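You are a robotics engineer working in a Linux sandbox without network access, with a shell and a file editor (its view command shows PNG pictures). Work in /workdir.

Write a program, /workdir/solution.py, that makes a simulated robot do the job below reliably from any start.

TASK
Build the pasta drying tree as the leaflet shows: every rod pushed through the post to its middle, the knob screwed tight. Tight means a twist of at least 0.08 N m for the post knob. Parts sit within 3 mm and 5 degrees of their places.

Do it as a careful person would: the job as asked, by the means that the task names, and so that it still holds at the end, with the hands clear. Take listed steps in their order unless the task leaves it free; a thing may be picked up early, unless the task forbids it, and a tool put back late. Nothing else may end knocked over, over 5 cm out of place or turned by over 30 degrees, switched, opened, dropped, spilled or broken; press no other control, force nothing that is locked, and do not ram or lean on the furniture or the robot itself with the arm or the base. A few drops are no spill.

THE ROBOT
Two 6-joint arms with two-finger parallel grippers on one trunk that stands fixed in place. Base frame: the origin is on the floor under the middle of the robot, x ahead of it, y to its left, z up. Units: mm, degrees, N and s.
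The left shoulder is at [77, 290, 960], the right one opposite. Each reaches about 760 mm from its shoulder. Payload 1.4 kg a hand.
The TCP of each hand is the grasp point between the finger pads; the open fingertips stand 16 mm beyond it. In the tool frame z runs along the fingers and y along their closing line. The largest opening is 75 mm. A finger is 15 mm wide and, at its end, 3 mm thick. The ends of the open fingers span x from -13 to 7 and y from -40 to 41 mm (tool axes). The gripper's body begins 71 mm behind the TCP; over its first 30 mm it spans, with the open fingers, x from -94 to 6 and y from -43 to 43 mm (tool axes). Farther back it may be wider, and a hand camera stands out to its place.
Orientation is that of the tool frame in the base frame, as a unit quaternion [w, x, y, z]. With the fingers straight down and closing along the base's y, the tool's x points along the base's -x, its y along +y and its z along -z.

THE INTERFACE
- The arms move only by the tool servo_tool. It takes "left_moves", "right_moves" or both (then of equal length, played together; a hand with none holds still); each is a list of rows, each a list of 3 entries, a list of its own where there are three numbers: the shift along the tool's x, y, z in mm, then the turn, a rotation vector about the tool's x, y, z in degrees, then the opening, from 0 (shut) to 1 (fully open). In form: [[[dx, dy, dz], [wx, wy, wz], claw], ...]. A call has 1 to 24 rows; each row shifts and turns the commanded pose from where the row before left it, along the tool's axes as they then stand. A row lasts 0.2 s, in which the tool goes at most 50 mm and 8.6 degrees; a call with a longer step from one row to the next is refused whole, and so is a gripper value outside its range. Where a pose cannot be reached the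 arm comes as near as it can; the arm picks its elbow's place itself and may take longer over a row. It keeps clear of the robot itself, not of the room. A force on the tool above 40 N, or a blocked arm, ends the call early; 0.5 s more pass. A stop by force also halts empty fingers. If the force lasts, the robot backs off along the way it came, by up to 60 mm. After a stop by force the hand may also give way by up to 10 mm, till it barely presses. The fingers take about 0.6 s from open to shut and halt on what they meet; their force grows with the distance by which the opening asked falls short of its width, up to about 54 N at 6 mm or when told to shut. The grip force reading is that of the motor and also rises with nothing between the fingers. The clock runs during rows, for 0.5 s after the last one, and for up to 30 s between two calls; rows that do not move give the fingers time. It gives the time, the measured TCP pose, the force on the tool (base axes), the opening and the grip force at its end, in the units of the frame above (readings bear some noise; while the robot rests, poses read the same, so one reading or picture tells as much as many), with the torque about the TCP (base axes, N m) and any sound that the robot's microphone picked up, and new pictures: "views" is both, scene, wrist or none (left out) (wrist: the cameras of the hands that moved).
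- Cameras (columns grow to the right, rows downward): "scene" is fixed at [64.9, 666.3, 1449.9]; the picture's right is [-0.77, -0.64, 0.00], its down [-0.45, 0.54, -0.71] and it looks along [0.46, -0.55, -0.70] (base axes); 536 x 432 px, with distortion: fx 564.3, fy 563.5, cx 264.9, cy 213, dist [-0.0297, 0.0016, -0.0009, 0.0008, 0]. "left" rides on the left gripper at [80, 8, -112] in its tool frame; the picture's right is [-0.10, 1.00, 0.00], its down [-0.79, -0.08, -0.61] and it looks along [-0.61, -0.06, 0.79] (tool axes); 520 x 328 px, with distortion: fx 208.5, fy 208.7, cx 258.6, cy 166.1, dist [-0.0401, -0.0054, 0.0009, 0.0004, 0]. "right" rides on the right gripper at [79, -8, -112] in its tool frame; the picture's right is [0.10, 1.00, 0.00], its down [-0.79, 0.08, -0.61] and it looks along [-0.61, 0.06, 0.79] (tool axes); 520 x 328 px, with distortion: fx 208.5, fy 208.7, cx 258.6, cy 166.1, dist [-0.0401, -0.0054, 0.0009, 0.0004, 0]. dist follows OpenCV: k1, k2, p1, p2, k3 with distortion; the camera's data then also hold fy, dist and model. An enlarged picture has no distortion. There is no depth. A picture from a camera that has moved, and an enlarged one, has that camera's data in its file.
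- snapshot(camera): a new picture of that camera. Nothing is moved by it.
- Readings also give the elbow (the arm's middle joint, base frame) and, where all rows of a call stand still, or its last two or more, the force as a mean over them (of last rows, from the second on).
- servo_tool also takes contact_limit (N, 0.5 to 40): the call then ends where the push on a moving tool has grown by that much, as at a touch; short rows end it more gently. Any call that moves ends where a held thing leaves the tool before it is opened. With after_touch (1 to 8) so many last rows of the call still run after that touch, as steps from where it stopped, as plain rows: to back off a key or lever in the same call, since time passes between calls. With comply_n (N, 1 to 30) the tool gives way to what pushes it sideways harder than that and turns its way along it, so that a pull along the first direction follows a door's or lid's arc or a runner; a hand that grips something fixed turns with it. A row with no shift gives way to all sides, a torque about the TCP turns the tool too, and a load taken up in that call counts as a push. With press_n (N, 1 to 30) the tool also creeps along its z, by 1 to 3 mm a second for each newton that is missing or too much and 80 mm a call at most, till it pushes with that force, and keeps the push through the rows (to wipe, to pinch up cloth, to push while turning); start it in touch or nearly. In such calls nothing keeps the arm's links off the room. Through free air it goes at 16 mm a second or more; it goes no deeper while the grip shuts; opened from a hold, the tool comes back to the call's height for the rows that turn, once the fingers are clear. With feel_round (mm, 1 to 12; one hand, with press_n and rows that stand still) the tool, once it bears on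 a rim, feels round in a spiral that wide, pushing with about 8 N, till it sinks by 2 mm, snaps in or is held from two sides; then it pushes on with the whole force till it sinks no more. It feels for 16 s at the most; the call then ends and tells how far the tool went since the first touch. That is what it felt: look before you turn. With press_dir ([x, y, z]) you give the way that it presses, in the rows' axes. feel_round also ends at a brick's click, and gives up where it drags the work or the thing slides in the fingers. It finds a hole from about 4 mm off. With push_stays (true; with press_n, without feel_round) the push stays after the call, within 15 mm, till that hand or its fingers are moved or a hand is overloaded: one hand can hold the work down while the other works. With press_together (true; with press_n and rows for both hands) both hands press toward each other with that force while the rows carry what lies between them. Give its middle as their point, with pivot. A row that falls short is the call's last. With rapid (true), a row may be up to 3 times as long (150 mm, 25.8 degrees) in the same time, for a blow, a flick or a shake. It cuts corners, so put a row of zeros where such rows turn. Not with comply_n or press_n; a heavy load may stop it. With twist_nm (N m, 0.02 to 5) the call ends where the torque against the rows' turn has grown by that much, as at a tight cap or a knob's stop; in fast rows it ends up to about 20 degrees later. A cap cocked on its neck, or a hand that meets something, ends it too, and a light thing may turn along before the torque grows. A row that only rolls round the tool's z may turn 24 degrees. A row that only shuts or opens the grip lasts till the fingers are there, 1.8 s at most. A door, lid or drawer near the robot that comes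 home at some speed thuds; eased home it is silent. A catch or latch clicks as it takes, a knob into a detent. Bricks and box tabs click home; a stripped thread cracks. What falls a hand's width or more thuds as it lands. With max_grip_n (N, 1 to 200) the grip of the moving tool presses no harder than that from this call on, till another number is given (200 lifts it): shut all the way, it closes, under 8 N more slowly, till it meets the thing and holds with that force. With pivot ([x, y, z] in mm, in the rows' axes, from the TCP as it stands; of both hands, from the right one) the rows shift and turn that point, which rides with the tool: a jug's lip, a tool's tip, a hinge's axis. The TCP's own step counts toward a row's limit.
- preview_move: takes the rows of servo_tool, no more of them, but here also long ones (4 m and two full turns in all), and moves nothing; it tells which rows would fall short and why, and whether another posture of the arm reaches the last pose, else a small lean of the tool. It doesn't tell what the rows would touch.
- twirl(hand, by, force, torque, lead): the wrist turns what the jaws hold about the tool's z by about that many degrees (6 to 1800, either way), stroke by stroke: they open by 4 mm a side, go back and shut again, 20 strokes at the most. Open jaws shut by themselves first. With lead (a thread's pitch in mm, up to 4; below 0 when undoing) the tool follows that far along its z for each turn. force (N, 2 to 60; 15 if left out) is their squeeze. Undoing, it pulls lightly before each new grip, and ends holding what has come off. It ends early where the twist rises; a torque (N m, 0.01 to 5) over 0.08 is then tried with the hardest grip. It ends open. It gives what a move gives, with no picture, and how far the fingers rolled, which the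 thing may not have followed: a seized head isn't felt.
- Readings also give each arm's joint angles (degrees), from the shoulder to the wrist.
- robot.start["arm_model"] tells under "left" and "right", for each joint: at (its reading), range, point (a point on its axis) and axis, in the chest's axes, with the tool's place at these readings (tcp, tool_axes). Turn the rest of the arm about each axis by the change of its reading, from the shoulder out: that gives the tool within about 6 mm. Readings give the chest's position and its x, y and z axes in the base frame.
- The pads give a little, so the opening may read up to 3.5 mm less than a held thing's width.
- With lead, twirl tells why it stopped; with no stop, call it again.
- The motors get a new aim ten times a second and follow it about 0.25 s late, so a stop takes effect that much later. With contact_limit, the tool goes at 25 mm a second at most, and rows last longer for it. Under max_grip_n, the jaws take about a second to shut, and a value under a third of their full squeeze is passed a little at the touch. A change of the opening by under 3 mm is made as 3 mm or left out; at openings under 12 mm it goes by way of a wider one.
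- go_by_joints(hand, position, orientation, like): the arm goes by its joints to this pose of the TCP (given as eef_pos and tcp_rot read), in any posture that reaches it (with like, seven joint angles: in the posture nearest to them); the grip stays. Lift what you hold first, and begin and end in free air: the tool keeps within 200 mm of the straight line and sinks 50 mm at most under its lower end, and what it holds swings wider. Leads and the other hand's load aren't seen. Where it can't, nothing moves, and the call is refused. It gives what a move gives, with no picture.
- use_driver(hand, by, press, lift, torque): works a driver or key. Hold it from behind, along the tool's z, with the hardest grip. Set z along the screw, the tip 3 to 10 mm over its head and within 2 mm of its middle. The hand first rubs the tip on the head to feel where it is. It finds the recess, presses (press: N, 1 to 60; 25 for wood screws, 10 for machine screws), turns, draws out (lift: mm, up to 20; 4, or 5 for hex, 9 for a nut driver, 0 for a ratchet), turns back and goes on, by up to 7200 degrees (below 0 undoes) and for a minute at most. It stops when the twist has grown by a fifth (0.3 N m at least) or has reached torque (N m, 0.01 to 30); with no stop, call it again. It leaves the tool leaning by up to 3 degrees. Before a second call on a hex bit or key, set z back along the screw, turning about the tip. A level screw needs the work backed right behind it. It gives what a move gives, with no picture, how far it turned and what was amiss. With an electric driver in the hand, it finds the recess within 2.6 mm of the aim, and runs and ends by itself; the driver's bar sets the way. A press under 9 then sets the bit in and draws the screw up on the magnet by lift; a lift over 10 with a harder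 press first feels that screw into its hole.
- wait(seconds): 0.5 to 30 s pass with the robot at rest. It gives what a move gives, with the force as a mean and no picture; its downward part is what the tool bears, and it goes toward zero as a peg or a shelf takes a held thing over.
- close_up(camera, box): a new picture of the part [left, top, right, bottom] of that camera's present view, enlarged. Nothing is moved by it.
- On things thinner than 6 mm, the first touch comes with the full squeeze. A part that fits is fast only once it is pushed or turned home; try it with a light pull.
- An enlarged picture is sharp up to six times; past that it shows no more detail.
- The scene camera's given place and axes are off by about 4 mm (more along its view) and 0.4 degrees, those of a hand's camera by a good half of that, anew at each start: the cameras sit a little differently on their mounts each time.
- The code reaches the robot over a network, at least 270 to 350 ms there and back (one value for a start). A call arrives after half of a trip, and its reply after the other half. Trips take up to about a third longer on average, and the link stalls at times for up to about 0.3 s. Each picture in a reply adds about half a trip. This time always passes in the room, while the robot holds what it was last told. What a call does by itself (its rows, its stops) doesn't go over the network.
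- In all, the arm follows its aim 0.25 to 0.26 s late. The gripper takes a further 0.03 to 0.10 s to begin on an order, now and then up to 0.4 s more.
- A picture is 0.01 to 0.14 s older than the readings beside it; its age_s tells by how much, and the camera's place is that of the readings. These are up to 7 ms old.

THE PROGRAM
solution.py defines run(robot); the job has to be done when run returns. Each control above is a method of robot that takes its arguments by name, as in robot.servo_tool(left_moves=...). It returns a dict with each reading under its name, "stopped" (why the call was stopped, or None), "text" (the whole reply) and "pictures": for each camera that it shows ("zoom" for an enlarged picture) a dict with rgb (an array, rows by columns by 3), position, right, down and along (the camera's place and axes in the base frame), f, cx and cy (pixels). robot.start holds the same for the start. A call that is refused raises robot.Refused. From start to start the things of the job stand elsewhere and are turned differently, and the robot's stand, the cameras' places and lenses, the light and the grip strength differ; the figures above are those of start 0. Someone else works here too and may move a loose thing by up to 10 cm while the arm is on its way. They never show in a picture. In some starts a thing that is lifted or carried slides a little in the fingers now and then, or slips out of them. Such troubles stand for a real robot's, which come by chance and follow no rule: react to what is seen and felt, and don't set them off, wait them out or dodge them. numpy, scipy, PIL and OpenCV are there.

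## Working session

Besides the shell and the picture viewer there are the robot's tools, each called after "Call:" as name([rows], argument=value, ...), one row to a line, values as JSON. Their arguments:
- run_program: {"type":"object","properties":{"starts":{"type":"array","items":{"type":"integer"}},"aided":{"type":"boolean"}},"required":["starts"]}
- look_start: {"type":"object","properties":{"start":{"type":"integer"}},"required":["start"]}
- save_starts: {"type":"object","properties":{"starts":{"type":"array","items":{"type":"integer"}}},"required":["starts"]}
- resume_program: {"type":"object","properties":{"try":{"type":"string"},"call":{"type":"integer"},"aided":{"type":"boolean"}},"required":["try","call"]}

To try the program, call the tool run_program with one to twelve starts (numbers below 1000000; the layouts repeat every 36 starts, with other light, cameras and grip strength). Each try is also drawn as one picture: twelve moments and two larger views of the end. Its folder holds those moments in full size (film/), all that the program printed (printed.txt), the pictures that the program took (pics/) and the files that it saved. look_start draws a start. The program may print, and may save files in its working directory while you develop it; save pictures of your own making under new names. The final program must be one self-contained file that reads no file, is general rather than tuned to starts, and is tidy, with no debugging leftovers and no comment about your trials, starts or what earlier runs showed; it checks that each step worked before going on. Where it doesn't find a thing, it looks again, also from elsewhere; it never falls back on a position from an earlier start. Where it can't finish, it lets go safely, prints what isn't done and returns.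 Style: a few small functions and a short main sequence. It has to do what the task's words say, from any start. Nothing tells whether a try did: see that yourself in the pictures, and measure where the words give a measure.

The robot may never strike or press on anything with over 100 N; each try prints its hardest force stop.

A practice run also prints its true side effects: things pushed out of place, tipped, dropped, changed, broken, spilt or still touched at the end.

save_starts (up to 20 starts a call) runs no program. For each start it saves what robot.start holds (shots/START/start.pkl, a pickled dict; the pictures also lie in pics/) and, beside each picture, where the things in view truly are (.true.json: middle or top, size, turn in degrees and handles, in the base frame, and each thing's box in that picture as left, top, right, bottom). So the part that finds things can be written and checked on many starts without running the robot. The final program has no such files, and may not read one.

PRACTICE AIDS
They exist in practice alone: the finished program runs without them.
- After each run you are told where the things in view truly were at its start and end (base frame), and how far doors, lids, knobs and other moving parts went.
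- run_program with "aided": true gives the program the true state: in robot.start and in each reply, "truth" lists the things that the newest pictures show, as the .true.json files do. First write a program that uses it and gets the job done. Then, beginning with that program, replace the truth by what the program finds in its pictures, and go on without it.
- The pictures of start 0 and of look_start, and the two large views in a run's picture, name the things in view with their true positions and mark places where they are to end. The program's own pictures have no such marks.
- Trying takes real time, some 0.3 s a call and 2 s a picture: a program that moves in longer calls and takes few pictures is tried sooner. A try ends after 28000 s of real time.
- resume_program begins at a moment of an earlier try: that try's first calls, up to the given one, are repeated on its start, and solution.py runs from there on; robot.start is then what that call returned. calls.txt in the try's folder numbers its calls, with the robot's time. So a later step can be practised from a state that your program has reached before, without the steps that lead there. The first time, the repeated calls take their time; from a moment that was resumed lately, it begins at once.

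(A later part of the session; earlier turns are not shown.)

```bash
cd /workdir; cat src/m7_steps.py
```

```text
# ---------------------------------------------------------------- the feet and the post

POST_GRASPS = POST["grasps"][:90]       # those from which the hand's camera sees the tenon


def choose_site(cell):
    """Picks the place for the lower foot at which the post is easiest to stand on the feet."""
    def ease(site):
        feet = np.vstack([carried(site @ turn(Z, a), cell.lower.balls) for a in (0, 90)])
        uses = uses_of(cell, cell.post, POST_GRASPS, goals_over(cell, cell.post, lifted(site, 12)), feet)
        return best_pick(cell, cell.post, cell.post.pose, uses).merit - abs(site[1, 3]) / 25

    x, y = cell.board[:2, 3]
    cell.site = max((shift(np.clip(400, x - 70, x - 5), np.clip(left, y - 30, y + 140), BOARD_Z + 12) @ turn(Z, yaw)
                     for left, yaw in grid((0, 45), (-24, -32, -40, -48, -60, -72))), key=ease)
    log('site', untwist(cell.site), ease(cell.site)) #dev


def lay_lower_foot(cell):
    lower, site = cell.lower, cell.site
    if gap(carried(cell.knob.pose, cell.knob.balls), round_the_tree(cell)) < 8:
        set_aside(cell, cell.knob, round_the_tree(cell))
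    if gap(carried(cell.cross.pose, cell.cross.balls), carried(site, lower.balls)) < 16:
        set_aside(cell, cell.cross, carried(site, lower.balls))
    while lower.on or min(norm(untwist(inv(pose) @ lower.pose) * [1, 1, 1, 1, 1, 2]) for pose in alike(cell, lower, site)) > 18:
        goal = fetch(cell, lower, lower.grasps, goals_over(cell, lower, site))
        put_down(cell, lower, goal[0])


def mount_cross_foot(cell):
    lay_lower_foot(cell)
    cell.feet.put(slot_in(cell, cell.cross, cell.cross.grasps[:4], cell.lower, turn(Z, 90), -12, 24, play=12))
    cell.parts[:2] = [cell.feet]


def stand_post(cell):
    cell.post.put(slot_in(cell, cell.post, POST_GRASPS, cell.feet, shift(0, 0, 12) @ turn(Z, 90), -TENON, TENON))
    cell.feet.put(cell.feet.pose, cell.post)


# ---------------------------------------------------------------- turning the tree

PITCH = 42      # of a hand at the top of the post


def on_axis(cell, height, azimuth):
    return hand_pose(apply(cell.post.pose, [0, 0, height]), azimuth, PITCH)


def see_tree(cell, views, *more, turns=()):
    """Measures the post together with its top rods, which show how it is turned."""
    post, rods = cell.post, sorted((rod for rod in cell.rods if rod.on is cell.post), key=lambda rod: rod.lies[2, 3])
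    before = post.pose
    observe(cell, views, post, *rods[-2:], *more, guesses=[{post: before @ turn(Z, a)} for a in turns])
    return wrap(heading(post.pose[:3, 0]) - heading(before[:3, 0]))


def reach_top(cell, height, sweep, opening):
    """Puts open fingers round the top of the tree so that they can swing so far; gives the arm and its azimuth."""
    def merit(arm, azimuth):
        poses = [backed(on_axis(cell, height, azimuth + a), d) for a, d in grid((0, sweep, sweep / 2), (0, 45))]
        return cell.merit(arm, poses, cell.things(cell.post, cell.knob), opening)

    worth, arm, azimuth = max(((merit(arm, a), arm, a) for arm in cell.arms for a in range(-100, 101, 5)),
                              key=lambda option: option[0])
    log('reach_top', arm.name, azimuth, sweep, round(worth, 1)) #dev
    if worth < 0:
        raise Trouble("the top of the post is out of reach")
    cell.park(arm.partner)
    arm.opening = opening
    cell.travel(arm, backed(on_axis(cell, height, azimuth), 45))
    see_tree(cell, [arm.look()])
    arm.glide(on_axis(cell, height, azimuth), step=6)
    arm.settle(on_axis(cell, height, azimuth), 1.5)
    return arm, azimuth


def turn_tree(cell, angle):
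    post, count = cell.post, int(abs(angle) / 61) + 1
    for _ in range(count):
        arm, azimuth = reach_top(cell, POST_TOP - 9, angle / count, post.opening)
        arm.set_fingers(0, max_grip_n=30)
        arm.glide(on_axis(cell, POST_TOP - 9, azimuth + angle / count), step=12)
        post.lies = post.lies @ turn(Z, angle / count)
        arm.set_fingers(post.opening)
        arm.glide(backed(arm.tool, 45))
        see_tree(cell, [arm.look()], turns=-np.sign(angle) * np.array([6, 12]))


# ---------------------------------------------------------------- the rods

LEAN = 3        # how far the post gives way in its socket
THREADED = 36   # how deep a rod goes before it is gripped anew


def leaned(pose, way, angle):
    """The post tipped over the rim of its shoulder."""
    edge = frame(pose[:3, 3], way, Z) @ shift(POST_R, 0, 0)
    return edge @ turn(Y, angle) @ inv(edge) @ pose


def rod_goals(bore):
    first = THREADED - POST_R - ROD_END
    return [[bore @ turn(X, end) @ shift(0, 0, z) @ turn(Z, roll) for z in (first, first - 65, first - 130)]
            for end, roll in grid((0, 180), (-70, -60, -50, -40, 40, 50, 60, 70))]


def choose_rod(cell, hole):
    """A rod, and the turn of the tree, that suit this hole."""
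    post, standing = cell.post, cell.post.lies
    rods = [arm.holds for arm in cell.arms if arm.holds in cell.rods]
    loose = sorted((rod for rod in cell.rods if rod.on is None), key=lambda rod: norm((rod.pose - standing)[:2, 3]))
    rods = rods or [rod for side in (1, -1) for rod in [r for r in loose if side * (r.pose - standing)[1, 3] > 0][:1]]
    options = []
    for angle in [0] if rods[0].on else sorted(range(-84, 91, 6), key=abs):
        post.lies = standing @ turn(Z, angle)
        uses = uses_of(cell, rods[0], rods[0].grasps, rod_goals(post.pose @ hole))
        options += [(best_pick(cell, rod, rod.pose, uses).merit - 5 * (angle != 0) - abs(angle) / 12, angle, rod)
                    for rod in rods]
    post.lies = standing
    log('choose', [(round(o[0]), o[1]) for o in options if o[0] > -20]) #dev
    return max(options, key=lambda option: option[0])[1:]


def thread_rod(cell, hole):
    """Brings a rod so far into the hole that it stays there."""
    post = cell.post
    angle, rod = choose_rod(cell, hole)
    if angle:
        turn_tree(cell, angle)
    goal = fetch(cell, rod, rod.grasps, rod_goals(post.pose @ hole))
    joint = Joint(cell, rod, shift(0, 0, ROD_END), post, goal, THREADED)
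    arm, way = joint.arm, unit(goal[0][:3, 2] * [1, 1, 0])
    dip = turn(joint.mouth[:3, :3].T @ np.cross(Z, way), LEAN)
    cell.travel(arm, backed(joint.tool_at(-22, dip), 45))
    arm.glide(backed(joint.tool_at(30, dip), 45))
    far_side = chain(joint.mouth[:3, 3], apply(joint.mouth, [0, 0, 180]), 12)
    beyond = unit(arm.tool[:3, 2] * [1, 1, 0] - (arm.tool[:3, 2] @ way) * way)
    joint.station_eye([.8 * Z + .6 * beyond + ahead * way for ahead in (-.2, .3)], far_side)
    joint.see()
    arm.way_out = joint.tool_at(-22, dip)
    arm.glide(backed(joint.tool_at(-22, dip), 45), arm.way_out)
    joint.line_up(3, .8, dip)
    upright = post.pose
    given = [{post: leaned(upright, way, LEAN * k / 2)} for k in (1, 2)]
    arm.glide(shift(way * (8 - joint.error[2])) @ arm.wanted, step=2)
    joint.see(given)
    if joint.error[2] < 3:
        raise Trouble("the rod missed its hole")
    for _ in range(4):
        line = leaned(upright, way, LEAN) @ joint.mouth_on_base
        arm.glide(line @ shift(0, 0, THREADED) @ inv(rod.lies @ joint.nose), step=2)
        joint.see(given)
        if joint.error[2] > THREADED - 8:
            break
    else:
        raise Trouble("the rod does not go in")
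    grasp, depth = inv(rod.lies), joint.error[2]
    arm.glide(upright @ joint.mouth_on_base @ shift(0, 0, depth) @ inv(rod.lies @ joint.nose), step=2)
    let_go(arm)
    post.put(upright)
    rod.put(joint.mouth @ shift(0, 0, depth - ROD_END), post)
    return rod, arm, grasp


def centre_rod(cell, rod, arm, grasp):
    """Pushes a threaded rod to its middle, with the other hand's camera beside the hole."""
    post, eye = cell.post, arm.partner
    bore = shift(*-rod.lies[:2, 3], 0) @ rod.lies
    way, grasp = unit(rod.pose[:3, 2] * [1, 1, 0]), shift(0, 0, -130) @ grasp

    def offset():
        return (inv(bore) @ rod.lies)[2, 3]

    def see(guesses):
        views = [arm.look(), eye.look(), eye.look(round_about((post.pose @ bore)[:3, 3], 50))]
        observe(cell, views, post, rod, guesses=guesses)
        log('   offset', round(offset(), 1), 'lean', untwist(inv(frame([0, 0, 0], way, Z)) @ frame([0, 0, 0], way, post.pose[:3, 2]))[3:5], arm.force) #dev

    def slid():
        return [{rod: rod.lies @ shift(0, 0, d)} for d in (-16, -8, 8, 16)]

    def along(pose, z):
        return pose @ bore @ shift(0, 0, z) @ grasp

    def after(carried_to, *poses):
        return [{post: pose, rod: bore @ shift(0, 0, (inv(pose @ bore) @ carried_to)[2, 3])} for pose in poses]

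    see([{post: leaned(post.pose, way, LEAN)}])
    for _ in range(4):
        upright, sign = post.pose, -np.sign(offset())
        arm.glide(along(upright, offset()), step=10)
        see([])
        arm.settle(along(post.pose, offset()), 1)
        arm.set_fingers(0, max_grip_n=6)
        held, given = inv(arm.tool) @ rod.pose, leaned(upright, sign * way, LEAN)
        for _ in range(10):
            left = -offset()
            stroke = left if abs(left) < 8 else sign * min(40, abs(left) - 5)
            arm.glide(given @ bore @ shift(0, 0, offset() + stroke) @ inv(held), step=4)
            guesses = after(arm.tool @ held, post.pose, upright, given, shift(sign * way * 10) @ given)
            post.lies, rod.lies = guesses[2].values()
            see(guesses)
            held = inv(arm.tool) @ rod.pose
            if sign * offset() > -1:
                break
        arm.glide(upright @ rod.lies @ inv(held), step=2)
        arm.set_fingers(rod.opening)
        post.lies = upright
        see(slid() + [{post: given}])
        if abs(offset()) < 1.3:
            arm.glide(backed(arm.tool, 45))
            return
    raise Trouble("the rod is not at its middle")


def fit_rod(cell, hole):
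    centre_rod(cell, *thread_rod(cell, hole))


# ---------------------------------------------------------------- the knob

STUD = 12       # how far it stands out of the post
STROKE = 60


def set_knob(cell):
    knob, post = cell.knob, cell.post
    top = shift(apply(post.pose, [0, 0, POST_TOP]))
    goals = [[top @ shift(0, 0, z) @ turn(Z, azimuth + a) for z, a in ((0, 0), (STUD + 24, 0), (5, -40))]
             for azimuth in range(-60, 91, 10)]
    goal = fetch(cell, knob, knob.grasps[:1], goals)
    goal[0] = post.pose @ shift(0, 0, POST_TOP) @ turn(Z, heading((inv(post.pose) @ goal[0])[:3, 0]))
    joint = Joint(cell, knob, turn(X, 180), post, goal, STUD)
    arm = joint.arm
    cell.travel(arm, joint.tool_at(-22))
    joint.station_eye([turn(Z, a)[:3, :3] @ arm.tool[:3, 2] * [1, 1, 0] for a in (70, -70)])
    joint.see()
    joint.line_up(2, .7)
    arm.glide(lifted(arm.wanted, -10), step=2)
    joint.see()
    if joint.error[2] < 3:
        raise Trouble("the knob missed the stud")
    arm.press = knob.lies[:3, 3], -1.5 * Z
    arm.glide(joint.tool_at(joint.error[2] + 1, turn(Z, 40)), step=20)
    arm.press = None
    let_go(arm, post)
    arm.glide(backed(arm.tool, 45))


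def tighten_knob(cell):
    """Turns the knob until it is down and takes the whole tree along."""
    knob, post = cell.knob, cell.post
    height = knob.lies[2, 3] + 24
    arm, azimuth = reach_top(cell, height, -STROKE, knob.opening)

    def stroke(grip, press):
        height = knob.lies[2, 3] + 24
        arm.glide(on_axis(cell, height, azimuth), step=30)
        arm.set_fingers(0, max_grip_n=grip)
        arm.press = np.zeros(3), -press * Z
        arm.glide(on_axis(cell, height, azimuth - STROKE), step=30 if grip < 10 else 15)
        arm.press = None
        arm.set_fingers(knob.width + 13)

    def turned():
        views = [arm.look(), arm.look(round_about(knob.pose[:3, 3], 45))]
        angle = see_tree(cell, views, knob, turns=range(-135, 0, 15))
        log('   knob', round(knob.lies[2, 3] - POST_TOP, 2), 'tree turned', round(angle, 1)) #dev
        return angle < -12

    for _ in range(30):
        stroke(8, 0)
        stroke(8, 0)
        if turned() or knob.lies[2, 3] < POST_TOP + .2:
            stroke(20, 5)
            if turned() and knob.lies[2, 3] < POST_TOP + 1.5:
                arm.glide(backed(arm.tool, 45))
                return
    raise Trouble("the knob does not get tight")


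def fit_knob(cell):
    if cell.knob.on is not cell.post:
        set_knob(cell)
    tighten_knob(cell)


# ---------------------------------------------------------------- the job

STEPS = [("find the parts", survey), ("choose the site", choose_site), ("lay the lower foot", lay_lower_foot),
         ("mount the cross foot", mount_cross_foot), ("stand the post", stand_post),
         *[(f"fit rod {k + 1}", functools.partial(fit_rod, hole=hole)) for k, hole in enumerate(HOLES)],
         ("screw the knob tight", fit_knob)]


def back_off(cell, arm):
    """Takes a hand out of where it may touch something, and notes if it has lost its load."""
    arm.press = None
    if arm.holds and not gripping(arm):
        arm.holds.put(None)
    if arm.holds:
        if arm.way_out is not None:
            arm.glide(arm.way_out, step=4)
        return
    if arm.opening == 0:
        arm.set_fingers(min(FULL_OPEN, arm.width + 19))
    if cell.clearance(arm, arm.q, cell.things())[0] < 15:
        arm.glide(backed(arm.tool, 45), step=8)


def find_tree(cell):
    """Finds the tree anew by its feet."""
    feet, post = cell.feet, cell.post
    before, stands = feet.pose, inv(feet.lies)
    try:
        find(cell, [feet], [arm.look() for arm in cell.arms])
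        angle = heading((inv(feet.pose) @ before)[:3, 0])
        before = feet.pose @ turn(Z, angle - wrap(angle, 90))
    finally:
        post.put(before @ stands)
        feet.put(before, post)


def recover(cell, trouble):
    """Takes both hands out of harm's way, and looks for whatever has gone astray."""
    for arm in cell.arms:
        with contextlib.suppress(Trouble, cell.robot.Refused):
            back_off(cell, arm)
    if isinstance(trouble, Missing) and trouble.part.on is None:
        if cell.feet.on is trouble.part:
            find_tree(cell)
        else:
            trouble.part.put(None)
    if cell.site is not None and (lost := [part for part in cell.parts if part.lies is None]):
        find(cell, lost, [arm.look() for arm in cell.arms])


def attempt(cell, step):
    """Tries a step several times, and tells whether it worked."""
    trouble = None
    for _ in range(8):
        try:
            if trouble:
                recover(cell, trouble)
            step(cell)
            return True
        except (Trouble, cell.robot.Refused) as error:
            trouble = error
            print(trouble)
            log('TROUBLE', trouble, where()) #dev
    return False


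def withdraw(cell):
    """Lays down whatever is still held and takes the hands clear."""
    for arm in cell.arms:
        with contextlib.suppress(Trouble, cell.robot.Refused):
            if arm.holds:
                set_aside(cell, arm.holds, NOTHING)
            cell.park(arm)


def run(robot):
    cell = Cell(robot)
    steps = list(STEPS)
    while steps and attempt(cell, steps[0][1]):
        steps.pop(0)
    withdraw(cell)
    print("Not done: " + ", ".join(name for name, _ in steps) if steps else "The tree is built.")
```

```bash
cd /workdir; cat dev/harness.py dev/mk.sh dev/lg.sh dev/ed.py dev/lib.py dev/see.py; ls; ls start0
```

```text
# ---------------------------------------------------------------- dev harness
import pickle, time, traceback, os
np.set_printoptions(precision=1, suppress=True, linewidth=220)
cv2.setNumThreads(1)
def log(*a): print('[%d]' % SPY.n, *a, file=open('log.txt', 'a'))
def where(): return ' '.join('%s:%d' % (f.name, f.lineno) for f in traceback.extract_tb(__import__('sys').exc_info()[2])[1:])
def record(*a): pickle.dump(a, open('rec.pkl', 'ab'))
class Spy:
    def __init__(s, robot, n=0):
        global SPY
        SPY = s; s.__dict__.update(r=robot, start=robot.start, first=robot.start, Refused=robot.Refused, n=n, last=robot.start, truth=[], pics=0, t0=time.time())
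        s.note(robot.start)
    def note(s, r):
        new = r.get('truth') or []
        if new:
            names = {t['name'] for t in new}
            s.truth = new + [t for t in s.truth if t['name'] not in names]
    def __getattr__(s, name):
        if name.startswith('__'): raise AttributeError(name)
        def f(**k):
            r = getattr(s.r, name)(**k); s.n += 1; s.note(r)
            for p in r.get('pictures', {}).values(): p['index'] = s.pics; s.pics += 1
            record('call', s.n, name, k, {a: b for a, b in r.items() if a != 'pictures'})
            if 'left_eef_pos' in r:
                s.last = r
                more = [l for l in r['text'].split('\n') if l.strip() and not l.startswith(('left_', 'right_', 'chest', 't:')) and 'joints allow' not in l]
                if more and name == 'servo_tool': log('   said', more)
            return r
        return f
NAMES = dict(post='drilled post', knob='post knob', rod='drying rod', **{'pair of feet': 'cross foot'})
def truth(part):
    T = [t for t in SPY.truth if t['name'] == NAMES.get(part.name, part.name)]
    if not T: return ''
    mid = apply(part.pose, [0, 0, dict(post=140, knob=19).get(part.name, 0)]) if part.known else np.zeros(3)
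    t = min(T, key=lambda t: norm(t['centre'] - mid))
    return 'true %s y%d t%d err %s' % (np.array(t['centre'], int), t['yaw'], t['tilt'], (mid - t['centre']).round(0))
def every(cell): return [cell.lower, cell.cross, cell.post, cell.knob] + cell.rods + [cell.feet]
def snap(cell):
    def ref(o): return None if o is None else o.name if isinstance(o, Arm) else every(cell).index(o)
    arms = [{k: v for k, v in a.__dict__.items() if k not in ('robot', 'wide', 'holds', 'partner')} for a in cell.arms]
    more = {k: v for k, v in cell.__dict__.items() if isinstance(v, (np.ndarray, int, float))}
    return arms, [(p.lies, ref(p.on), p.askew, p in cell.parts) for p in every(cell)], more
def unsnap(cell, state):
    arms, parts, more = state
    for a, d in zip(cell.arms, arms): a.__dict__.update(d); a.holds = None
    cell.parts = [p for p, s in zip(every(cell), parts) if s[3]]
    for p, (lies, on, p.askew, _) in zip(every(cell), parts):
        p.lies, p.on = lies, None if on is None else getattr(cell, on) if isinstance(on, str) else every(cell)[on]
        if isinstance(on, str): p.on.holds = p
    cell.__dict__.update(more)
_look = Arm.look
def look(self, at=None):
    v = _look(self, at); v.index = SPY.pics - 1; return v
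Arm.look = look
_observe = observe
def observe(cell, views, *parts, guesses=()):
    ix = every(cell).index
    record('observe', SPY.n, snap(cell), [(v.index, v.arm.name, v.pose, v.q_read, v.zoom) for v in views], [ix(p) for p in parts], [{ix(p): T for p, T in g.items()} for g in guesses], SPY.truth)
    _observe(cell, views, *parts, guesses=guesses)
    log('     ', ' | '.join(p.name + ' ' + truth(p) for p in parts if truth(p))) if SPY.truth else 0
def noted(views, fit, start, scores):
    txt = []
    for thing, pose in fit.state.items():
        pivot = freedom(thing)[0]
        txt.append('%s %s' % (thing.name[:5], untwist(inv(pivot) @ pose @ inv(start[thing]) @ pivot)))
    log('  obs', ' '.join(txt), ' '.join('%d/%d' % fit.support(k) for k in range(len(fit.pairs))), scores[:16])
    show('obs', views, fit.things)
def show(name, views, things=(), scale=1, cols=3):
    ims = overlay(views, things, scale)
    h = max(i.shape[0] for i in ims); w = max(i.shape[1] for i in ims); cols = min(cols, len(ims))
    out = np.zeros((h * ((len(ims) + cols - 1) // cols), w * cols, 3), np.uint8)
    for k, im in enumerate(ims): out[k // cols * h:k // cols * h + im.shape[0], k % cols * w:k % cols * w + im.shape[1]] = im
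    cv2.imwrite('o%04d_%s.jpg' % (SPY.n, name), out[:, :, ::-1], [1, 88])
def checkpoint(cell, name, **extra):
    pickle.dump((SPY.n, SPY.first, snap(cell), extra), open('ck_%s.pkl' % name, 'wb'))
    log('=== checkpoint', name, 'call', SPY.n, 't', SPY.last['t'], 'real', int(time.time() - SPY.t0), 'cpu', int(time.process_time()))
def restore(robot, path):
    n, first, state, extra = pickle.load(open('/workdir/runs/' + path, 'rb'))
    spy = Spy(robot, n); spy.__dict__.update(start=first, first=first); cell = Cell(spy); unsnap(cell, state)
    record('start', first)
    return cell, extra
def fresh(robot):
    record('start', robot.start)
    return Cell(Spy(robot))
def guarded(f):
    def run(robot):
        try: f(robot)
        except Exception: log('CRASH', traceback.format_exc())
    return run
def go(robot, resume=None, last=99):
    cell, x = restore(robot, resume) if resume else (fresh(robot), dict(step=0))
    for k, (name, step) in list(enumerate(STEPS))[x['step']:last + 1]:
        checkpoint(cell, str(k), step=k); log('=== STEP', k, name)
        if not attempt(cell, step):
            log('=== FAILED', name); print('FAILED', name); break
    else:
        checkpoint(cell, str(k + 1), step=k + 1); log('=== DONE')
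    withdraw(cell)
#!/bin/bash
# mk.sh 'resume=..., last=...' [experiment.py] : sources + harness -> solution.py
cd /workdir; cat src/m*.py dev/draw.py dev/harness.py > solution.py
if [ -n "$2" ]; then cat dev/$2 >> solution.py; else printf '@guarded\ndef run(robot): go(robot, %s)\n' "$1" >> solution.py; fi
python3 -c "import ast;ast.parse(open('solution.py').read())" && wc -l solution.py
#!/bin/bash
# lg.sh RUN START [from-call [to-call]]
f=$(ls -d /workdir/runs/$(printf %03d $1)_*start$2)/log.txt
grep -v -e 'joints allow' -e '^  ' -e '^$' -e '^<run' -e sightings $f | awk -v a=${3:-0} -v b=${4:-99999} '{n=substr($1,2)+0; if (n>=a && n<=b) print}' | sed -e 's/  */ /g' -e 's/\[ /[/g' -e 's/ \]/]/g' -e 's/-0\. /0 /g' -e 's/\. / /g' -e 's/\.\]/]/g' -e 's/-0\]/0]/g' | cut -c1-260
def sub(f,a,b):
    f='/workdir/src/'+[x for x in __import__('os').listdir('/workdir/src') if x.startswith(f)][0]
    s=open(f).read(); assert s.count(a)==1,(f,a,s.count(a)); open(f,'w').write(s.replace(a,b))
import glob,pickle,json,os,sys; sys.path.insert(0,'/workdir/dev')
from util import *
for f in sorted(glob.glob('/workdir/src/m*.py'))+['/workdir/dev/draw.py','/workdir/dev/harness.py']: exec(compile(open(f).read(),f,'exec'))
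def log(*a): print('[%d]'%SPY.n,*a)
def record(*a): pass
def start_truth(s):
    T={}
    for c in ['scene','left','right']:
        for t in json.load(open(f'/workdir/shots/{s}/pics/000_{c}.true.json'))['things']: T[(t['name'],tuple(t['centre']))]=t
    return list(T.values())
def true_board(s):
    T=start_truth(s); b=[t for t in T if t['name']=='dowel board'][0]
    ys=np.array([t['centre'][:2] for t in T if t['name']=='drying rod']); return shift(*b['centre'][:2],752)@turn(Z,-np.degrees(np.polyfit(ys[:,1],ys[:,0],1)[0]))
class Still:
    Refused=type('Refused',(Exception,),{})
    def __init__(s,start): s.start=start
def records(run,start=None):
    f=open(rdir(run,start)+'/rec.pkl','rb'); out=[]
    while True:
        try: out.append(pickle.load(f))
        except EOFError: return out
class Tape:
    """offline access to the observations of a run"""
    def __init__(s,run,start=None):
        s.dir=rdir(run,start); R=records(run,start); s.calls={r[1]:r[2:] for r in R if r[0]=='call'}
        s.obs={r[1]:r[2:] for r in R if r[0]=='observe'}
        s.files=sorted((f for f in glob.glob(s.dir+'/pics/*.png') if not os.path.basename(f).startswith('000_')),key=lambda f:int(os.path.basename(f).split('_')[0]))
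        os.makedirs('/tmp/off',exist_ok=True); os.chdir('/tmp/off')
        s.cell=Cell(Spy(Still([r for r in R if r[0]=='start'][0][1])))
    def picture(s,i):
        p=json.load(open(s.files[i][:-3]+'json')); p['rgb']=cv2.imread(s.files[i])[:,:,::-1].copy(); return p
    def at(s,n):
        state,V,parts,guesses,SPY.truth=s.obs[n]; SPY.n=n; c=s.cell; unsnap(c,copy.deepcopy(state)); views=[]
        for i,name,pose,q,zoom in V:
            a=getattr(c,name); p=s.picture(i)
            if zoom<1.01: p.update(fy=a.wide.focal[1],dist=a.wide.dist)
            v=View(p,pose,a.balance,zoom); v.arm,v.q_read,v.index=a,q,i; views.append(v)
        return c,views,[every(c)[k] for k in parts],[{every(c)[k]:T for k,T in g.items()} for g in guesses]
def snapshots(t,ck,first=0,last=10**6):
    """wide views of a Tape between two calls, posed by the calibration in a checkpoint"""
    n,_,state,_=pickle.load(open(t.dir+'/ck_%s.pkl'%ck,'rb')); c=t.cell; unsnap(c,state); views=[]; i=0; reply=None; SPY.n=n
    for k in sorted(t.calls):
        name,args,r=t.calls[k]
        if 'left_eef_pos' in r: reply=r
        if name in('snapshot','close_up'):
            if name=='snapshot' and first<=k<=last and args['camera']!='scene':
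                a=getattr(c,args['camera']); a.take_reading(reply); p=t.picture(i); p.update(fy=a.wide.focal[1],dist=a.wide.dist)
                v=View(p,a.camera_at(a.q_read),a.balance,1); v.arm,v.q_read,v.index=a,a.q_read,i; views.append(v)
            i+=1
    return c,views
import sys,glob,cv2,numpy as np
sys.path.insert(0,'/workdir/dev'); from util import mont,rdir
# see.py RUN[:START] cols size pattern...
r=sys.argv[1].split(':'); d=rdir(int(r[0]),r[1] if len(r)>1 else None); F=[f for p in sys.argv[4:] for f in sorted(glob.glob(d+'/'+p))]
mont([cv2.imread(f)[:,:,::-1] for f in F],'a',int(sys.argv[2]),[f.split('/')[-1][:-4] for f in F],float(sys.argv[3])); print(len(F))
dev
old
pics
runs
shots
solution.py
src
start0
survey.py
pics
```

View /workdir/start0/pics/000_scene.png

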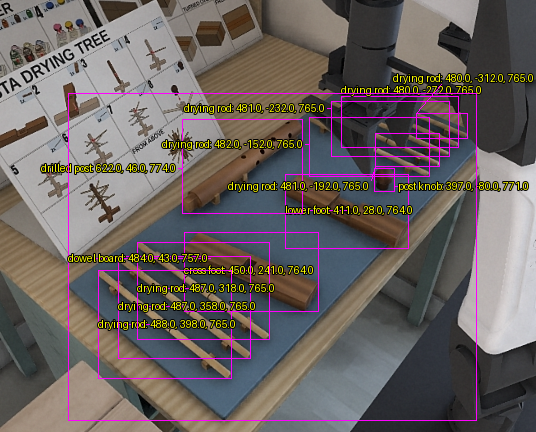

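```bash
cd /workdir; ls runs | tail -8; ls runs/031*start3 | grep -v '^o0' ; dev/lg.sh 31 3 | grep -n -e '===' -e TROUBLE | cut -c1-200
```

```text
030_start0
030_start15
030_start16
030_start3
031_start0
031_start15
031_start3
031_start7
calls.txt
ck_0.pkl
ck_1.pkl
ck_2.pkl
ck_3.pkl
ck_4.pkl
ck_5.pkl
ck_6.pkl
film
film.png
log.txt
pics
printed.txt
rec.pkl
solution.py
1:[0] === checkpoint 0 call 0 t 0.0 real 0 cpu 0
2:[0] === STEP 0 find the parts
12:[55] === checkpoint 1 call 55 t 113.2 real 89 cpu 27
13:[55] === STEP 1 choose the site
15:[55] === checkpoint 2 call 55 t 113.2 real 104 cpu 35
16:[55] === STEP 2 lay the lower foot
30:[71] === checkpoint 3 call 71 t 173.3 real 126 cpu 36
31:[71] === STEP 3 mount the cross foot
67:[118] === checkpoint 4 call 118 t 247.8 real 174 cpu 39
68:[118] === STEP 4 stand the post
103:[165] === checkpoint 5 call 165 t 329.1 real 223 cpu 45
104:[165] === STEP 5 fit rod 1
183:[275] === checkpoint 6 call 275 t 516.8 real 361 cpu 82
184:[275] === STEP 6 fit rod 2
195:[297] TROUBLE the rod is not where it was fit_rod:1689 thread_rod:1611 see:1413 observe:1916 observe:1169
206:[314] TROUBLE the rod is not where it was fit_rod:1689 thread_rod:1614 line_up:1426 see:1413 observe:1916 observe:1169
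210:[323] TROUBLE the rod is not where it was fit_rod:1689 thread_rod:1611 see:1413 observe:1916 observe:1169
221:[340] TROUBLE the rod is not where it was fit_rod:1689 thread_rod:1614 line_up:1426 see:1413 observe:1916 observe:1169
225:[349] TROUBLE the rod is not where it was fit_rod:1689 thread_rod:1611 see:1413 observe:1916 observe:1169
229:[358] TROUBLE the rod is not where it was fit_rod:1689 thread_rod:1611 see:1413 observe:1916 observe:1169
246:[383] TROUBLE the rod is not where it was fit_rod:1689 thread_rod:1624 see:1413 observe:1916 observe:1169
250:[392] TROUBLE the post is not where it was fit_rod:1689 thread_rod:1611 see:1413 observe:1916 observe:1169
251:[392] === FAILED fit rod 2
```

```bash
cd /workdir; dev/lg.sh 31 3 165 392 | cut -c1-220
```

```text
[165] obs left [-0.4 1.5 2.4 -0.1 -0.2 0.2] right [0 0 0 0 0 0] pair [0.9 -0.5 0 0 0 -0.4] post [0 -0.1 0.2 0.3 -0.1 0] 39/46 107/120 177/199 90/108 [265]
[165] pair of feet true [454 43 764] y58 t0 err [-1 1 0] | post true [454 43 916] y-33 t0 err [-1 1 0]
[165] seated [0 0 22 0.3 0.1 0]
[165] === checkpoint 5 call 165 t 329.1 real 223 cpu 45
[165] === STEP 5 fit rod 1
[165] choose [(24, 0), (19, -6), (19, 6), (18, -12), (19, 12), (14, -18), (17, -18), (8, 18), (8, 18), (13, -24), (17, -24), (-4, 24), (-4, 24), (13, -30), (17, -30), (12, -36), (17, -36), (12, -42), (16, -42), (-4, 42),
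[165] fetch rod right 24.5 [-6.8 0 81.8 142.8 0 109.6]
[171] obs right [0.7 -0.4 0.9 0 -0.1 0] rod [0.5 0.4 0 0 0 -0.1] 153/160 [104]
[171] rod true [521 -122 765] y0 t0 err [0 3 0]
[173] obs right [0.1 0.2 0.7 0 0 0] rod [-0.4 -1.9 0 0 0 -0.2] 149/153 [102]
[173] rod true [521 -122 765] y0 t0 err [-1 1 0]
[175] fingers right 0 9.0
[177] obs right [0 0 0 0 0 0] rod [0.4 0.8 -1 -0.4 -0.2 -0.1] 53/64 [34]
[177] rod true [521 -122 813] y0 t0 err [-1 3 2]
[186] obs right [-2 -4.1 3.8 0 0.5 -0.4] left [-0.7 -1.3 -0.1 0.2 0.1 -1] post [0.9 1.1 0 0.1 0.2 0.6] rod [0 0.1 0.7 -0.1 0 -0.1] 156/175 42/75 166/179 131/212 [248, 239, 242, 250, 224, 149, 245, 246, 240, 248, 219, 137
[186] post true [454 43 916] y-33 t0 err [0 2 0] | rod true [531 -54 921] y-33 t70 err [1 3 0]
[186] joint [-41 7.2 41 -3.2 1 0.2] [1.1 -0.1 -1.1]
[188] by readings [0 0.2 -3.4 -2.6 1.2 0.4]
[191] obs right [0.3 -0.9 0.2 0.2 -0.1 0.2] left [0 0 0 0 0 0] post [-0.2 0.3 0 0.1 0 0] rod [-1.1 0.9 0.5 -0.1 -0.2 0.4] 85/92 29/73 168/184 146/189 [190, 173, 192, 192, 192, 191, 92, 193, 160, 179, 197, 183, 186, 161, 
[191] post true [454 43 916] y-33 t0 err [0 2 0] | rod true [590 -44 912] y-33 t69 err [2 3 -1]
[191] joint [0.7 -0.5 -4.5 -2 1.5 0.4] [2.4 0.6 -1.1]
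[192] by readings [-0.4 -1.1 -2.6 -2.7 1.1 0.1]
[193] by readings [0.1 -0.3 -2.9 -2.6 0.7 -0.3]
[196] obs right [-0.2 -0.1 0.1 -0.1 -0.1 0.3] left [0 0 0 0 0 0] post [0.7 0.9 0 0.3 -0.1 -0.1] rod [-0.2 0.5 0.2 0 0 0.3] 89/97 29/74 166/184 143/190 [193, 196, 96, 194, 91, 188, 88, 189, 183, 191, 199, 192, 180, 90, 82
[196] post true [454 43 916] y-33 t0 err [0 2 0] | rod true [589 -42 912] y-32 t70 err [2 2 0]
[196] joint [0 -1.2 -3.1 -2.2 0.8 -0.2] [1.4 0.5 -0.6]
[197] by readings [0 -1.3 -3.1 -2.6 1 0.1]
[198] by readings [0 0 -2.8 -2.8 1.1 0]
[201] obs right [-0.3 -0.1 0.6 0.1 0.3 -0.2] left [0 0 0 0 0 0] post [0.4 -0.3 0 0 -0.1 0.3] rod [-0.6 -0.1 0 0 -0.2 0] 91/95 29/73 166/184 145/189 [198, 195, 192, 194, 203, 199, 193, 195, 196, 193, 198, 199, 120, 196, 1
[201] post true [454 43 916] y-33 t0 err [1 2 0] | rod true [589 -42 913] y-32 t70 err [3 2 -1]
[201] joint [0.1 0.3 -3.5 -2.7 1.1 0.2] [1.6 0.5 0]
[205] obs right [0.3 0.1 -0.9 0 0 -0.1] left [0 0 0 0 0 0] post [-0.4 -0.3 0 -0.1 0 -0.2] rod [-0.2 0 0.2 0 -0.1 0] 115/121 32/72 164/183 138/197 [210, 207, 139, 209, 202, 167, 210, 206, 108, 206, 145, 208, 199, 210, 126
[205] post true [454 43 916] y-33 t0 err [0 2 0] | rod true [580 -36 915] y-32 t70 err [3 2 -1]
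[205] joint [0.1 -1.2 6.8 -3 1.1 0.1] [2.4 0.6 -0.3]
[209] obs right [-0.1 0.9 0.9 0 -0.1 -0.2] left [0 0 0 0 0 0] post [-0.5 0.4 0.9 -1.4 -1.7 0.5] rod [2.2 -0.6 -0.7 0.3 0.2 -0.5] 143/161 39/75 155/173 147/231 [204, 204, 204, 200, 204, 207, 126, 214, 123, 150, 197, 209, 
[209] post true [449 47 917] y-32 t2 err [1 1 0] | rod true [552 -19 914] y-32 t70 err [1 4 1]
[209] joint [0.6 -0.4 36.5 -1.2 1 0.1] [2.4 0.8 -0.7]
[211] fingers right 28 28.0
[214] obs right [2.3 0.7 -0.2 0 0.2 -0.3] left [0 0 0 0 0 0] post [-1 -0.8 0 -0.5 0.2 0.7] rod [0 0.2 0.5 1.3 -0.6 0] 135/160 41/125 171/194 103/199 [169, 122, 173, 171, 173, 152, 173, 173, 173, 176, 176, 171, 142, 175, 
[214] post true [454 44 916] y-32 t0 err [0 1 0] | rod true [556 -20 902] y-32 t68 err [2 3 0]
[214] offset -120.9 lean [0.2 -0.2] [-1.3 -0.6 0.9]
[218] obs right [0.5 -0.2 -0.3 0 0 0] left [0 0 0 0 0 0] post [0.1 0.3 0 0.1 -0.1 -0.3] rod [-0.2 -0.1 0.3 0.2 -0.3 0] 0/0 29/112 177/200 115/207 [93, 91, 91, 58, 89, 57, 89, 91, 92, 52, 65, 93, 89, 92, 87, 93]
[218] post true [454 44 916] y-32 t0 err [0 1 0] | rod true [556 -20 902] y-32 t68 err [2 3 0]
[218] offset -120.6 lean [0.1 -0.2] [-2.7 0.1 0.8]
[221] fingers right 0 9.0
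[225] obs right [-2.4 0.1 0.8 -0.2 0.1 0.2] left [0 0 0 0 0 0] post [-0.1 0.3 0 0.7 1 -0.2] rod [-0.2 0 0.3 -2.1 0.2 0] 0/0 39/86 183/206 176/253 [128, 117, 117, 128, 101, 131, 129, 120, 129, 128, 129, 105, 128, 127, 82,
[225] post true [450 46 916] y-32 t2 err [0 2 1] | rod true [520 2 911] y-32 t67 err [1 4 1]
[225] offset -81.8 lean [0.1 1.6] [2 0.5 -1]
[229] obs right [-0.2 -0.4 0 0.1 -0.1 -0.1] left [0 0 0 0 0 0] post [0.2 0.7 0 1.2 1.5 -0.2] rod [-0.2 -0.1 4.3 -1.7 0.9 0] 59/65 24/86 180/204 169/262 [152, 152, 152, 152, 27, 147, 148, 137, 150, 153, 152, 151, 153, 151
[229] post true [451 45 916] y-32 t1 err [1 2 1] | rod true [484 23 908] y-32 t66 err [1 3 1]
[229] offset -38.8 lean [0 0.9] [3.2 0.4 -1.1]
[233] obs right [0.1 -1.5 -0.1 0 0.3 0.1] left [0 0 0 0 0 0] post [-0.4 1 -0.9 1.2 1.4 -0.2] rod [-0.4 0.1 2.7 -1.9 0.9 0] 118/143 37/86 172/197 171/246 [196, 195, 197, 196, 159, 197, 195, 206, 165, 199, 150, 201, 198, 1
[233] post true [451 45 916] y-32 t1 err [0 2 0] | rod true [454 43 907] y-32 t66 err [1 1 -1]
[233] offset -4.3 lean [-0.1 1] [2.3 0.5 -0.3]
[237] obs right [0.3 -0.2 0.1 0 -0.1 -0.1] left [0 0 0 0 0 0] post [-0.2 1.1 -0.9 1.5 1.7 -0.2] rod [-0.3 0.1 4.5 -2.1 0.9 0] 133/158 36/90 173/192 171/241 [204, 210, 209, 204, 35, 208, 161, 178, 210, 207, 210, 209, 208,
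[237] post true [452 45 916] y-32 t1 err [0 1 0] | rod true [449 46 906] y-33 t66 err [0 2 0]
[237] offset 3.1 lean [-0.2 0.5] [1.9 0.4 -1.9]
[239] fingers right 28 28.0
[242] obs right [1.9 1.7 -0.4 0 0 0] left [0 0 0 0 0 0] post [0 0.3 0 0.2 0 -0.3] rod [0.1 0.6 1 2 -0.6 0] 135/160 39/113 165/189 167/240 [192, 169, 204, 183, 152, 95, 181, 165, 200, 201, 186, 198, 197, 203, 199, 199]
[242] post true [454 44 916] y-32 t0 err [0 1 0] | rod true [450 45 905] y-32 t68 err [0 2 1]
[242] offset 4.1 lean [0.1 -0.3] [-0.3 0.3 -0.2]
[246] obs right [0 0.1 0.1 -0.1 -0.1 -0.1] left [0 0 0 0 0 0] post [0.1 0 0 0 0 0] rod [-0.1 0.2 0 0.1 0 0] 125/151 24/111 166/188 158/230 [182, 183, 179, 180, 178, 179, 180, 182, 173, 180, 183, 180, 180, 181, 182, 174]
[246] post true [454 44 916] y-32 t0 err [0 1 0] | rod true [450 45 905] y-32 t68 err [0 2 0]
[246] offset 4.1 lean [0 -0.3] [-1.9 -0.7 -0.3]
[248] fingers right 0 9.0
[252] obs right [0.4 0.7 0.2 0.1 0 0] left [0 0 0 0 0 0] post [0.2 -0.1 0 -1 -1.1 0.2] rod [-0.2 0.2 -2.1 0.9 -0.8 0] 120/145 34/86 159/183 168/238 [196, 193, 193, 196, 191, 197, 198, 196, 199, 197, 143, 198, 140, 195, 1
[252] post true [457 42 916] y-32 t2 err [1 1 1] | rod true [459 40 906] y-32 t68 err [0 2 1]
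[252] offset -2.3 lean [0.3 -1.8] [-1.8 -0.9 1.6]
[254] fingers right 28 28.0
[257] obs right [-1.3 0.1 -0.2 0.1 -0.1 0] left [0 0 0 0 0 0] post [0.6 -0.2 0.9 -0.2 0 0.3] rod [0 0.4 -1.7 -0.8 0.9 0] 121/143 33/112 171/190 159/235 [185, 146, 189, 145, 150, 190, 186, 136, 149, 188, 192, 189, 189, 18
[257] post true [454 43 916] y-32 t0 err [1 2 1] | rod true [457 41 905] y-32 t68 err [1 2 1]
[257] offset -4.0 lean [0.2 -0.2] [0.6 -0.2 -0.6]
[261] obs right [-1.4 -0.9 0.2 0 -0.1 0] left [0 0 0 0 0 0] post [-0.1 -0.2 0 -0.1 0 0.1] rod [0 0.2 0 0.2 0.1 0] 118/138 32/110 167/188 162/236 [189, 186, 185, 187, 159, 144, 188, 188, 152, 188, 187, 159, 188, 137, 190,
[261] post true [454 43 916] y-32 t0 err [1 2 1] | rod true [457 41 905] y-32 t68 err [1 2 1]
[261] offset -4.0 lean [0.3 -0.1] [1.4 0.8 -1.7]
[265] fingers right 0 9.0
[269] obs right [-0.5 -0.2 -0.1 0.2 -0.1 0.1] left [0 0 0 0 0 0] post [-0.6 -0.4 -0.9 1.2 1.5 -0.1] rod [-0.3 0.2 1.2 -1.9 0.7 0] 126/151 40/86 172/194 163/236 [202, 205, 205, 202, 33, 207, 205, 210, 208, 172, 164, 171, 
[269] post true [451 44 916] y-32 t1 err [1 2 1] | rod true [452 43 906] y-32 t69 err [0 2 1]
[269] offset -0.7 lean [0 0.9] [2.2 0.9 -0.4]
[271] fingers right 28 28.0
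[274] obs right [2.7 1.4 0.1 0.1 -0.3 0] left [0.1 0 0 0 0 0] post [-0.3 -0.1 0 -0.1 0.1 -0.1] rod [0.3 0.7 1.5 2.2 -0.6 0] 129/155 41/113 168/187 162/236 [185, 151, 188, 186, 142, 90, 145, 195, 186, 144, 191, 141, 200, 
[274] post true [454 43 916] y-32 t0 err [1 3 1] | rod true [453 44 905] y-32 t68 err [1 2 1]
[274] offset 0.8 lean [0.4 -0.2] [-0.9 -0.4 0.3]
[275] === checkpoint 6 call 275 t 516.8 real 361 cpu 82
[275] === STEP 6 fit rod 2
[275] choose [(24, 0), (19, -6), (19, 6), (0, 6), (18, -12), (18, 12), (9, 12), (18, -18), (18, 18), (1, 18), (18, -24), (8, 24), (-2, 24), (17, -30), (8, 30), (0, 30), (17, -36), (7, 36), (7, 36), (16, -42), (-2, -42), 
[275] fetch rod left 24.3 [-6.8 0 81.8 142.8 0 109.6]
[282] obs left [0 -1.4 0.3 0.1 -0.1 0.1] rod [-0.1 1.4 0 0 0 -0.1] 155/161 [102]
[282] rod true [521 348 765] y0 t0 err [-2 4 0]
[284] obs left [0.1 0 0.5 0 0 0] rod [-0.7 0.2 0 0 0 0.1] 151/152 [105]
[284] rod true [521 348 765] y0 t0 err [-2 4 0]
[286] fingers left 0 9.0
[288] obs left [0 0 0 0 0 0] rod [0.1 -0.6 -1.2 0.4 -0.3 0.3] 73/89 [47]
[288] rod true [520 348 814] y0 t0 err [-3 3 2]
[297] obs left [-0.3 1 2.2 0.5 0 -0.2] right [-1.8 -0.7 3.6 -0.2 -0.2 0.1] post [1.4 0.3 0 0.4 -0.2 -1] rod [-0.9 0 -0.7 0 -3.4 0] 125/161 47/88 141/186 10/72 [130, 121, 125, 120, 134, 135, 135, 130, 134, 130, 131, 123, 
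[297] TROUBLE the rod is not where it was fit_rod:1689 thread_rod:1611 see:1413 observe:1916 observe:1169
[298] choose [(29, 0)]
[298] fetch rod left 28.8 [-4.1 -0.2 81.8 142.1 0 109.9]
[306] obs left [-0.1 1 1.4 0.2 0.1 -0.5] right [-2.5 -0.9 2.8 -0.4 -0.4 0] post [0.7 0.9 0 0.2 -0.2 -0.9] rod [-0.3 0 0.8 0 -0.5 0] 132/164 52/94 139/207 56/130 [168, 170, 167, 126, 167, 163, 165, 157, 168, 121, 133, 165
[306] post true [454 43 916] y-32 t0 err [1 3 1] | rod true [363 -37 955] y-121 t61 err [1 2 1]
[306] joint [-41.8 0.9 41 -3.4 1.1 0.2] [0.6 -1.4 -0.3]
[308] by readings [-1.1 -4.7 -3.5 -2.4 1.6 -0.4]
[309] by readings [0.1 -2.2 -2.4 -2.5 1.6 -0.2]
[310] by readings [-0.7 -1.6 -3 -2.4 1.5 0]
[311] by readings [0.4 -0.6 -2.4 -2.7 1.7 0.2]
[314] obs left [0.2 -0.8 -0.3 0.1 0.1 0] right [0 0 0 0 0 0] post [-0.2 -0.2 0 0 0.1 -0.1] rod [-0.5 0.1 -0.3 0 2.1 0] 43/56 53/113 143/204 67/174 [117, 117, 107, 118, 112, 80, 115, 117, 69, 79, 117, 76, 117, 70, 115, 11
[314] TROUBLE the rod is not where it was fit_rod:1689 thread_rod:1614 line_up:1426 see:1413 observe:1916 observe:1169
[315] choose [(29, 0)]
[315] fetch rod left 28.8 [-4.8 -0.2 82.3 141.7 0 110.5]
[323] obs left [-0.5 0.1 0.3 0.1 -0.1 -0.1] right [-2.9 -0.9 2.4 -0.1 -0.2 -0.1] post [0.1 0 0 0.1 -0.3 0.2] rod [-1.5 -0.1 -0.9 0.1 3.2 0.1] 130/163 51/97 134/191 14/71 [135, 105, 139, 137, 118, 135, 134, 135, 117, 136,
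[323] TROUBLE the rod is not where it was fit_rod:1689 thread_rod:1611 see:1413 observe:1916 observe:1169
[324] choose [(29, 0)]
[324] fetch rod left 28.8 [-4.8 -0.2 82.3 141.7 0 110.5]
[332] obs left [-1.6 0.8 2.8 -0.1 0.6 0.1] right [-2.7 -0.9 3.3 -0.6 -0.1 -0.6] post [2.1 -0.7 0 0.4 -0.7 0] rod [-0.6 -0.1 0 0.1 5.9 0.1] 129/160 52/101 138/191 69/152 [137, 177, 117, 177, 172, 179, 178, 176, 134, 179, 
[332] post true [454 43 916] y-32 t0 err [1 1 1] | rod true [368 -38 950] y-116 t59 err [1 -1 0]
[332] joint [-49.2 0.4 42.1 -2.7 -4.7 0.3] [1 -1.2 -0.1]
[334] by readings [-2 -4.4 -2.8 -2.5 1.6 -0.8]
[335] by readings [-0.4 -1.6 -3.3 -2.6 1.7 -0.3]
[336] by readings [0.2 -3.8 -3.2 -2.3 1.5 -0.5]
[337] by readings [0.1 -0.5 -3.6 -2.7 1.3 0]
[340] obs left [-0.3 -0.5 0.2 0.1 0 0] right [0 0 0 0 0 0] post [-0.2 -0.7 0 -0.1 0 0] rod [-0.3 0.1 0.2 0 0.2 0.1] 40/57 49/115 131/187 61/150 [98, 83, 98, 91, 93, 94, 96, 99, 80, 55, 81, 98, 64, 98, 76, 97]
[340] TROUBLE the rod is not where it was fit_rod:1689 thread_rod:1614 line_up:1426 see:1413 observe:1916 observe:1169
[341] choose [(23, 0)]
[341] fetch rod left 22.8 [-4.6 -0.3 82.8 147 0 102.9]
[349] obs left [-2.1 -1.3 -0.2 -0.6 0.5 0] right [-0.4 -3.1 2.5 -0.9 -0.6 -0.7] post [-2.3 0.5 0 -0.7 -0.4 -0.1] rod [0 0.1 0.1 0 0.2 0] 123/163 55/103 131/191 33/109 [140, 116, 143, 70, 142, 145, 143, 144, 132, 66, 109,
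[349] TROUBLE the rod is not where it was fit_rod:1689 thread_rod:1611 see:1413 observe:1916 observe:1169
[350] choose [(23, 0)]
[350] fetch rod left 22.8 [-4.6 -0.3 82.8 147 0 102.9]
[358] obs left [-0.3 0.2 1.3 0.1 0.1 0] right [-2.3 -0.2 1.9 -0.3 -0.3 -0.3] post [-1 0.9 0 -0.2 0.2 0.1] rod [4.7 -0.4 2.8 -4.3 12.4 2.3] 120/164 74/128 127/195 2/87 [128, 125, 124, 111, 121, 112, 119, 122, 115, 120, 11
[358] TROUBLE the rod is not where it was fit_rod:1689 thread_rod:1611 see:1413 observe:1916 observe:1169
[359] choose [(23, 0)]
[359] fetch rod left 22.8 [-4.6 -0.3 82.8 147 0 102.9]
[367] obs left [0.2 0.7 1.5 0.1 0.2 -0.1] right [-2.7 -0.6 3.1 -0.5 -0.4 -0.1] post [-0.6 1.1 0 -0.2 0.3 0] rod [0.1 0 0.1 0 0.3 0] 123/163 58/106 128/199 40/112 [155, 154, 122, 145, 80, 129, 131, 136, 111, 138, 152, 115
[367] post true [454 43 916] y-32 t0 err [1 3 1] | rod true [366 -34 952] y-121 t59 err [1 2 0]
[367] joint [-41.2 0.3 45 -2.3 0.5 -0.1] [1.4 -1.4 -0.7]
[369] by readings [-0.9 -3.3 -2.9 -2.6 1.7 -0.4]
[370] by readings [-1.3 -1.7 -2.9 -2.7 1.6 -0.1]
[371] by readings [-0.3 -1 -3 -2.4 1.5 -0.1]
[372] by readings [0.2 -0.3 -3.3 -2.9 1.4 -0.2]
[375] obs left [0 -0.6 0.3 0.2 0 0] right [0 0 0 0 0 0] post [-0.1 -0.2 0 0 0.1 0] rod [-0.5 0 0 0.1 0.1 0.1] 40/59 44/111 128/199 75/145 [98, 98, 51, 56, 97, 49, 64, 61, 99, 97, 96, 100, 86, 95, 76, 62]
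[375] post true [454 43 916] y-32 t0 err [1 3 1] | rod true [369 -94 933] y-122 t59 err [2 2 0]
[375] joint [0 0.2 -3.8 -2.7 1.3 -0.1] [1 -1.7 -0.5]
[379] obs left [-0.1 0.8 0.3 0 0 0] right [0 0 0 0 0 0] post [0.1 -0.1 0.5 0 0 0.3] rod [0.5 0 -0.1 -0.1 0 -0.1] 58/87 40/114 128/195 82/160 [107, 111, 36, 107, 107, 111, 110, 107, 108, 110, 107, 86, 94, 90, 110, 108]
[379] post true [454 43 916] y-32 t0 err [2 2 1] | rod true [376 -84 933] y-122 t59 err [1 2 1]
[379] joint [0.2 -0.1 8.2 -2.5 1.5 -0.1] [1.2 -2.3 -0.7]
[383] obs left [-0.2 0.3 0.1 -0.1 0 0] right [0 0 0.1 0 0 0] post [0.2 0.5 0.5 -1.5 0.7 -0.3] rod [0 -0.3 0.3 -0.1 0.1 -0.3] 98/140 35/114 115/186 82/185 [110, 110, 111, 116, 68, 117, 115, 117, 120, 116, 118, 106, 118, 1
[383] TROUBLE the rod is not where it was fit_rod:1689 thread_rod:1624 see:1413 observe:1916 observe:1169
[384] choose [(23, 0)]
[384] fetch rod left 22.7 [-4.6 -0.2 82.7 147.4 0.1 102.4]
[392] obs left [-0.2 -8.4 0.8 -0.7 0.3 -0.8] right [-5.6 -0.4 6.9 -1 0.2 -0.4] post [3.9 -2.4 0 -0.1 0.5 0.4] rod [0 -0.7 1.1 -0.2 1.7 -0.5] 26/99 46/103 36/187 64/164 [17, -39, 28, 27, 5, 19, 14, 30, 23, 24, 9, 19, 25, 
[392] TROUBLE the post is not where it was fit_rod:1689 thread_rod:1611 see:1413 observe:1916 observe:1169
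[392] === FAILED fit rod 2
```

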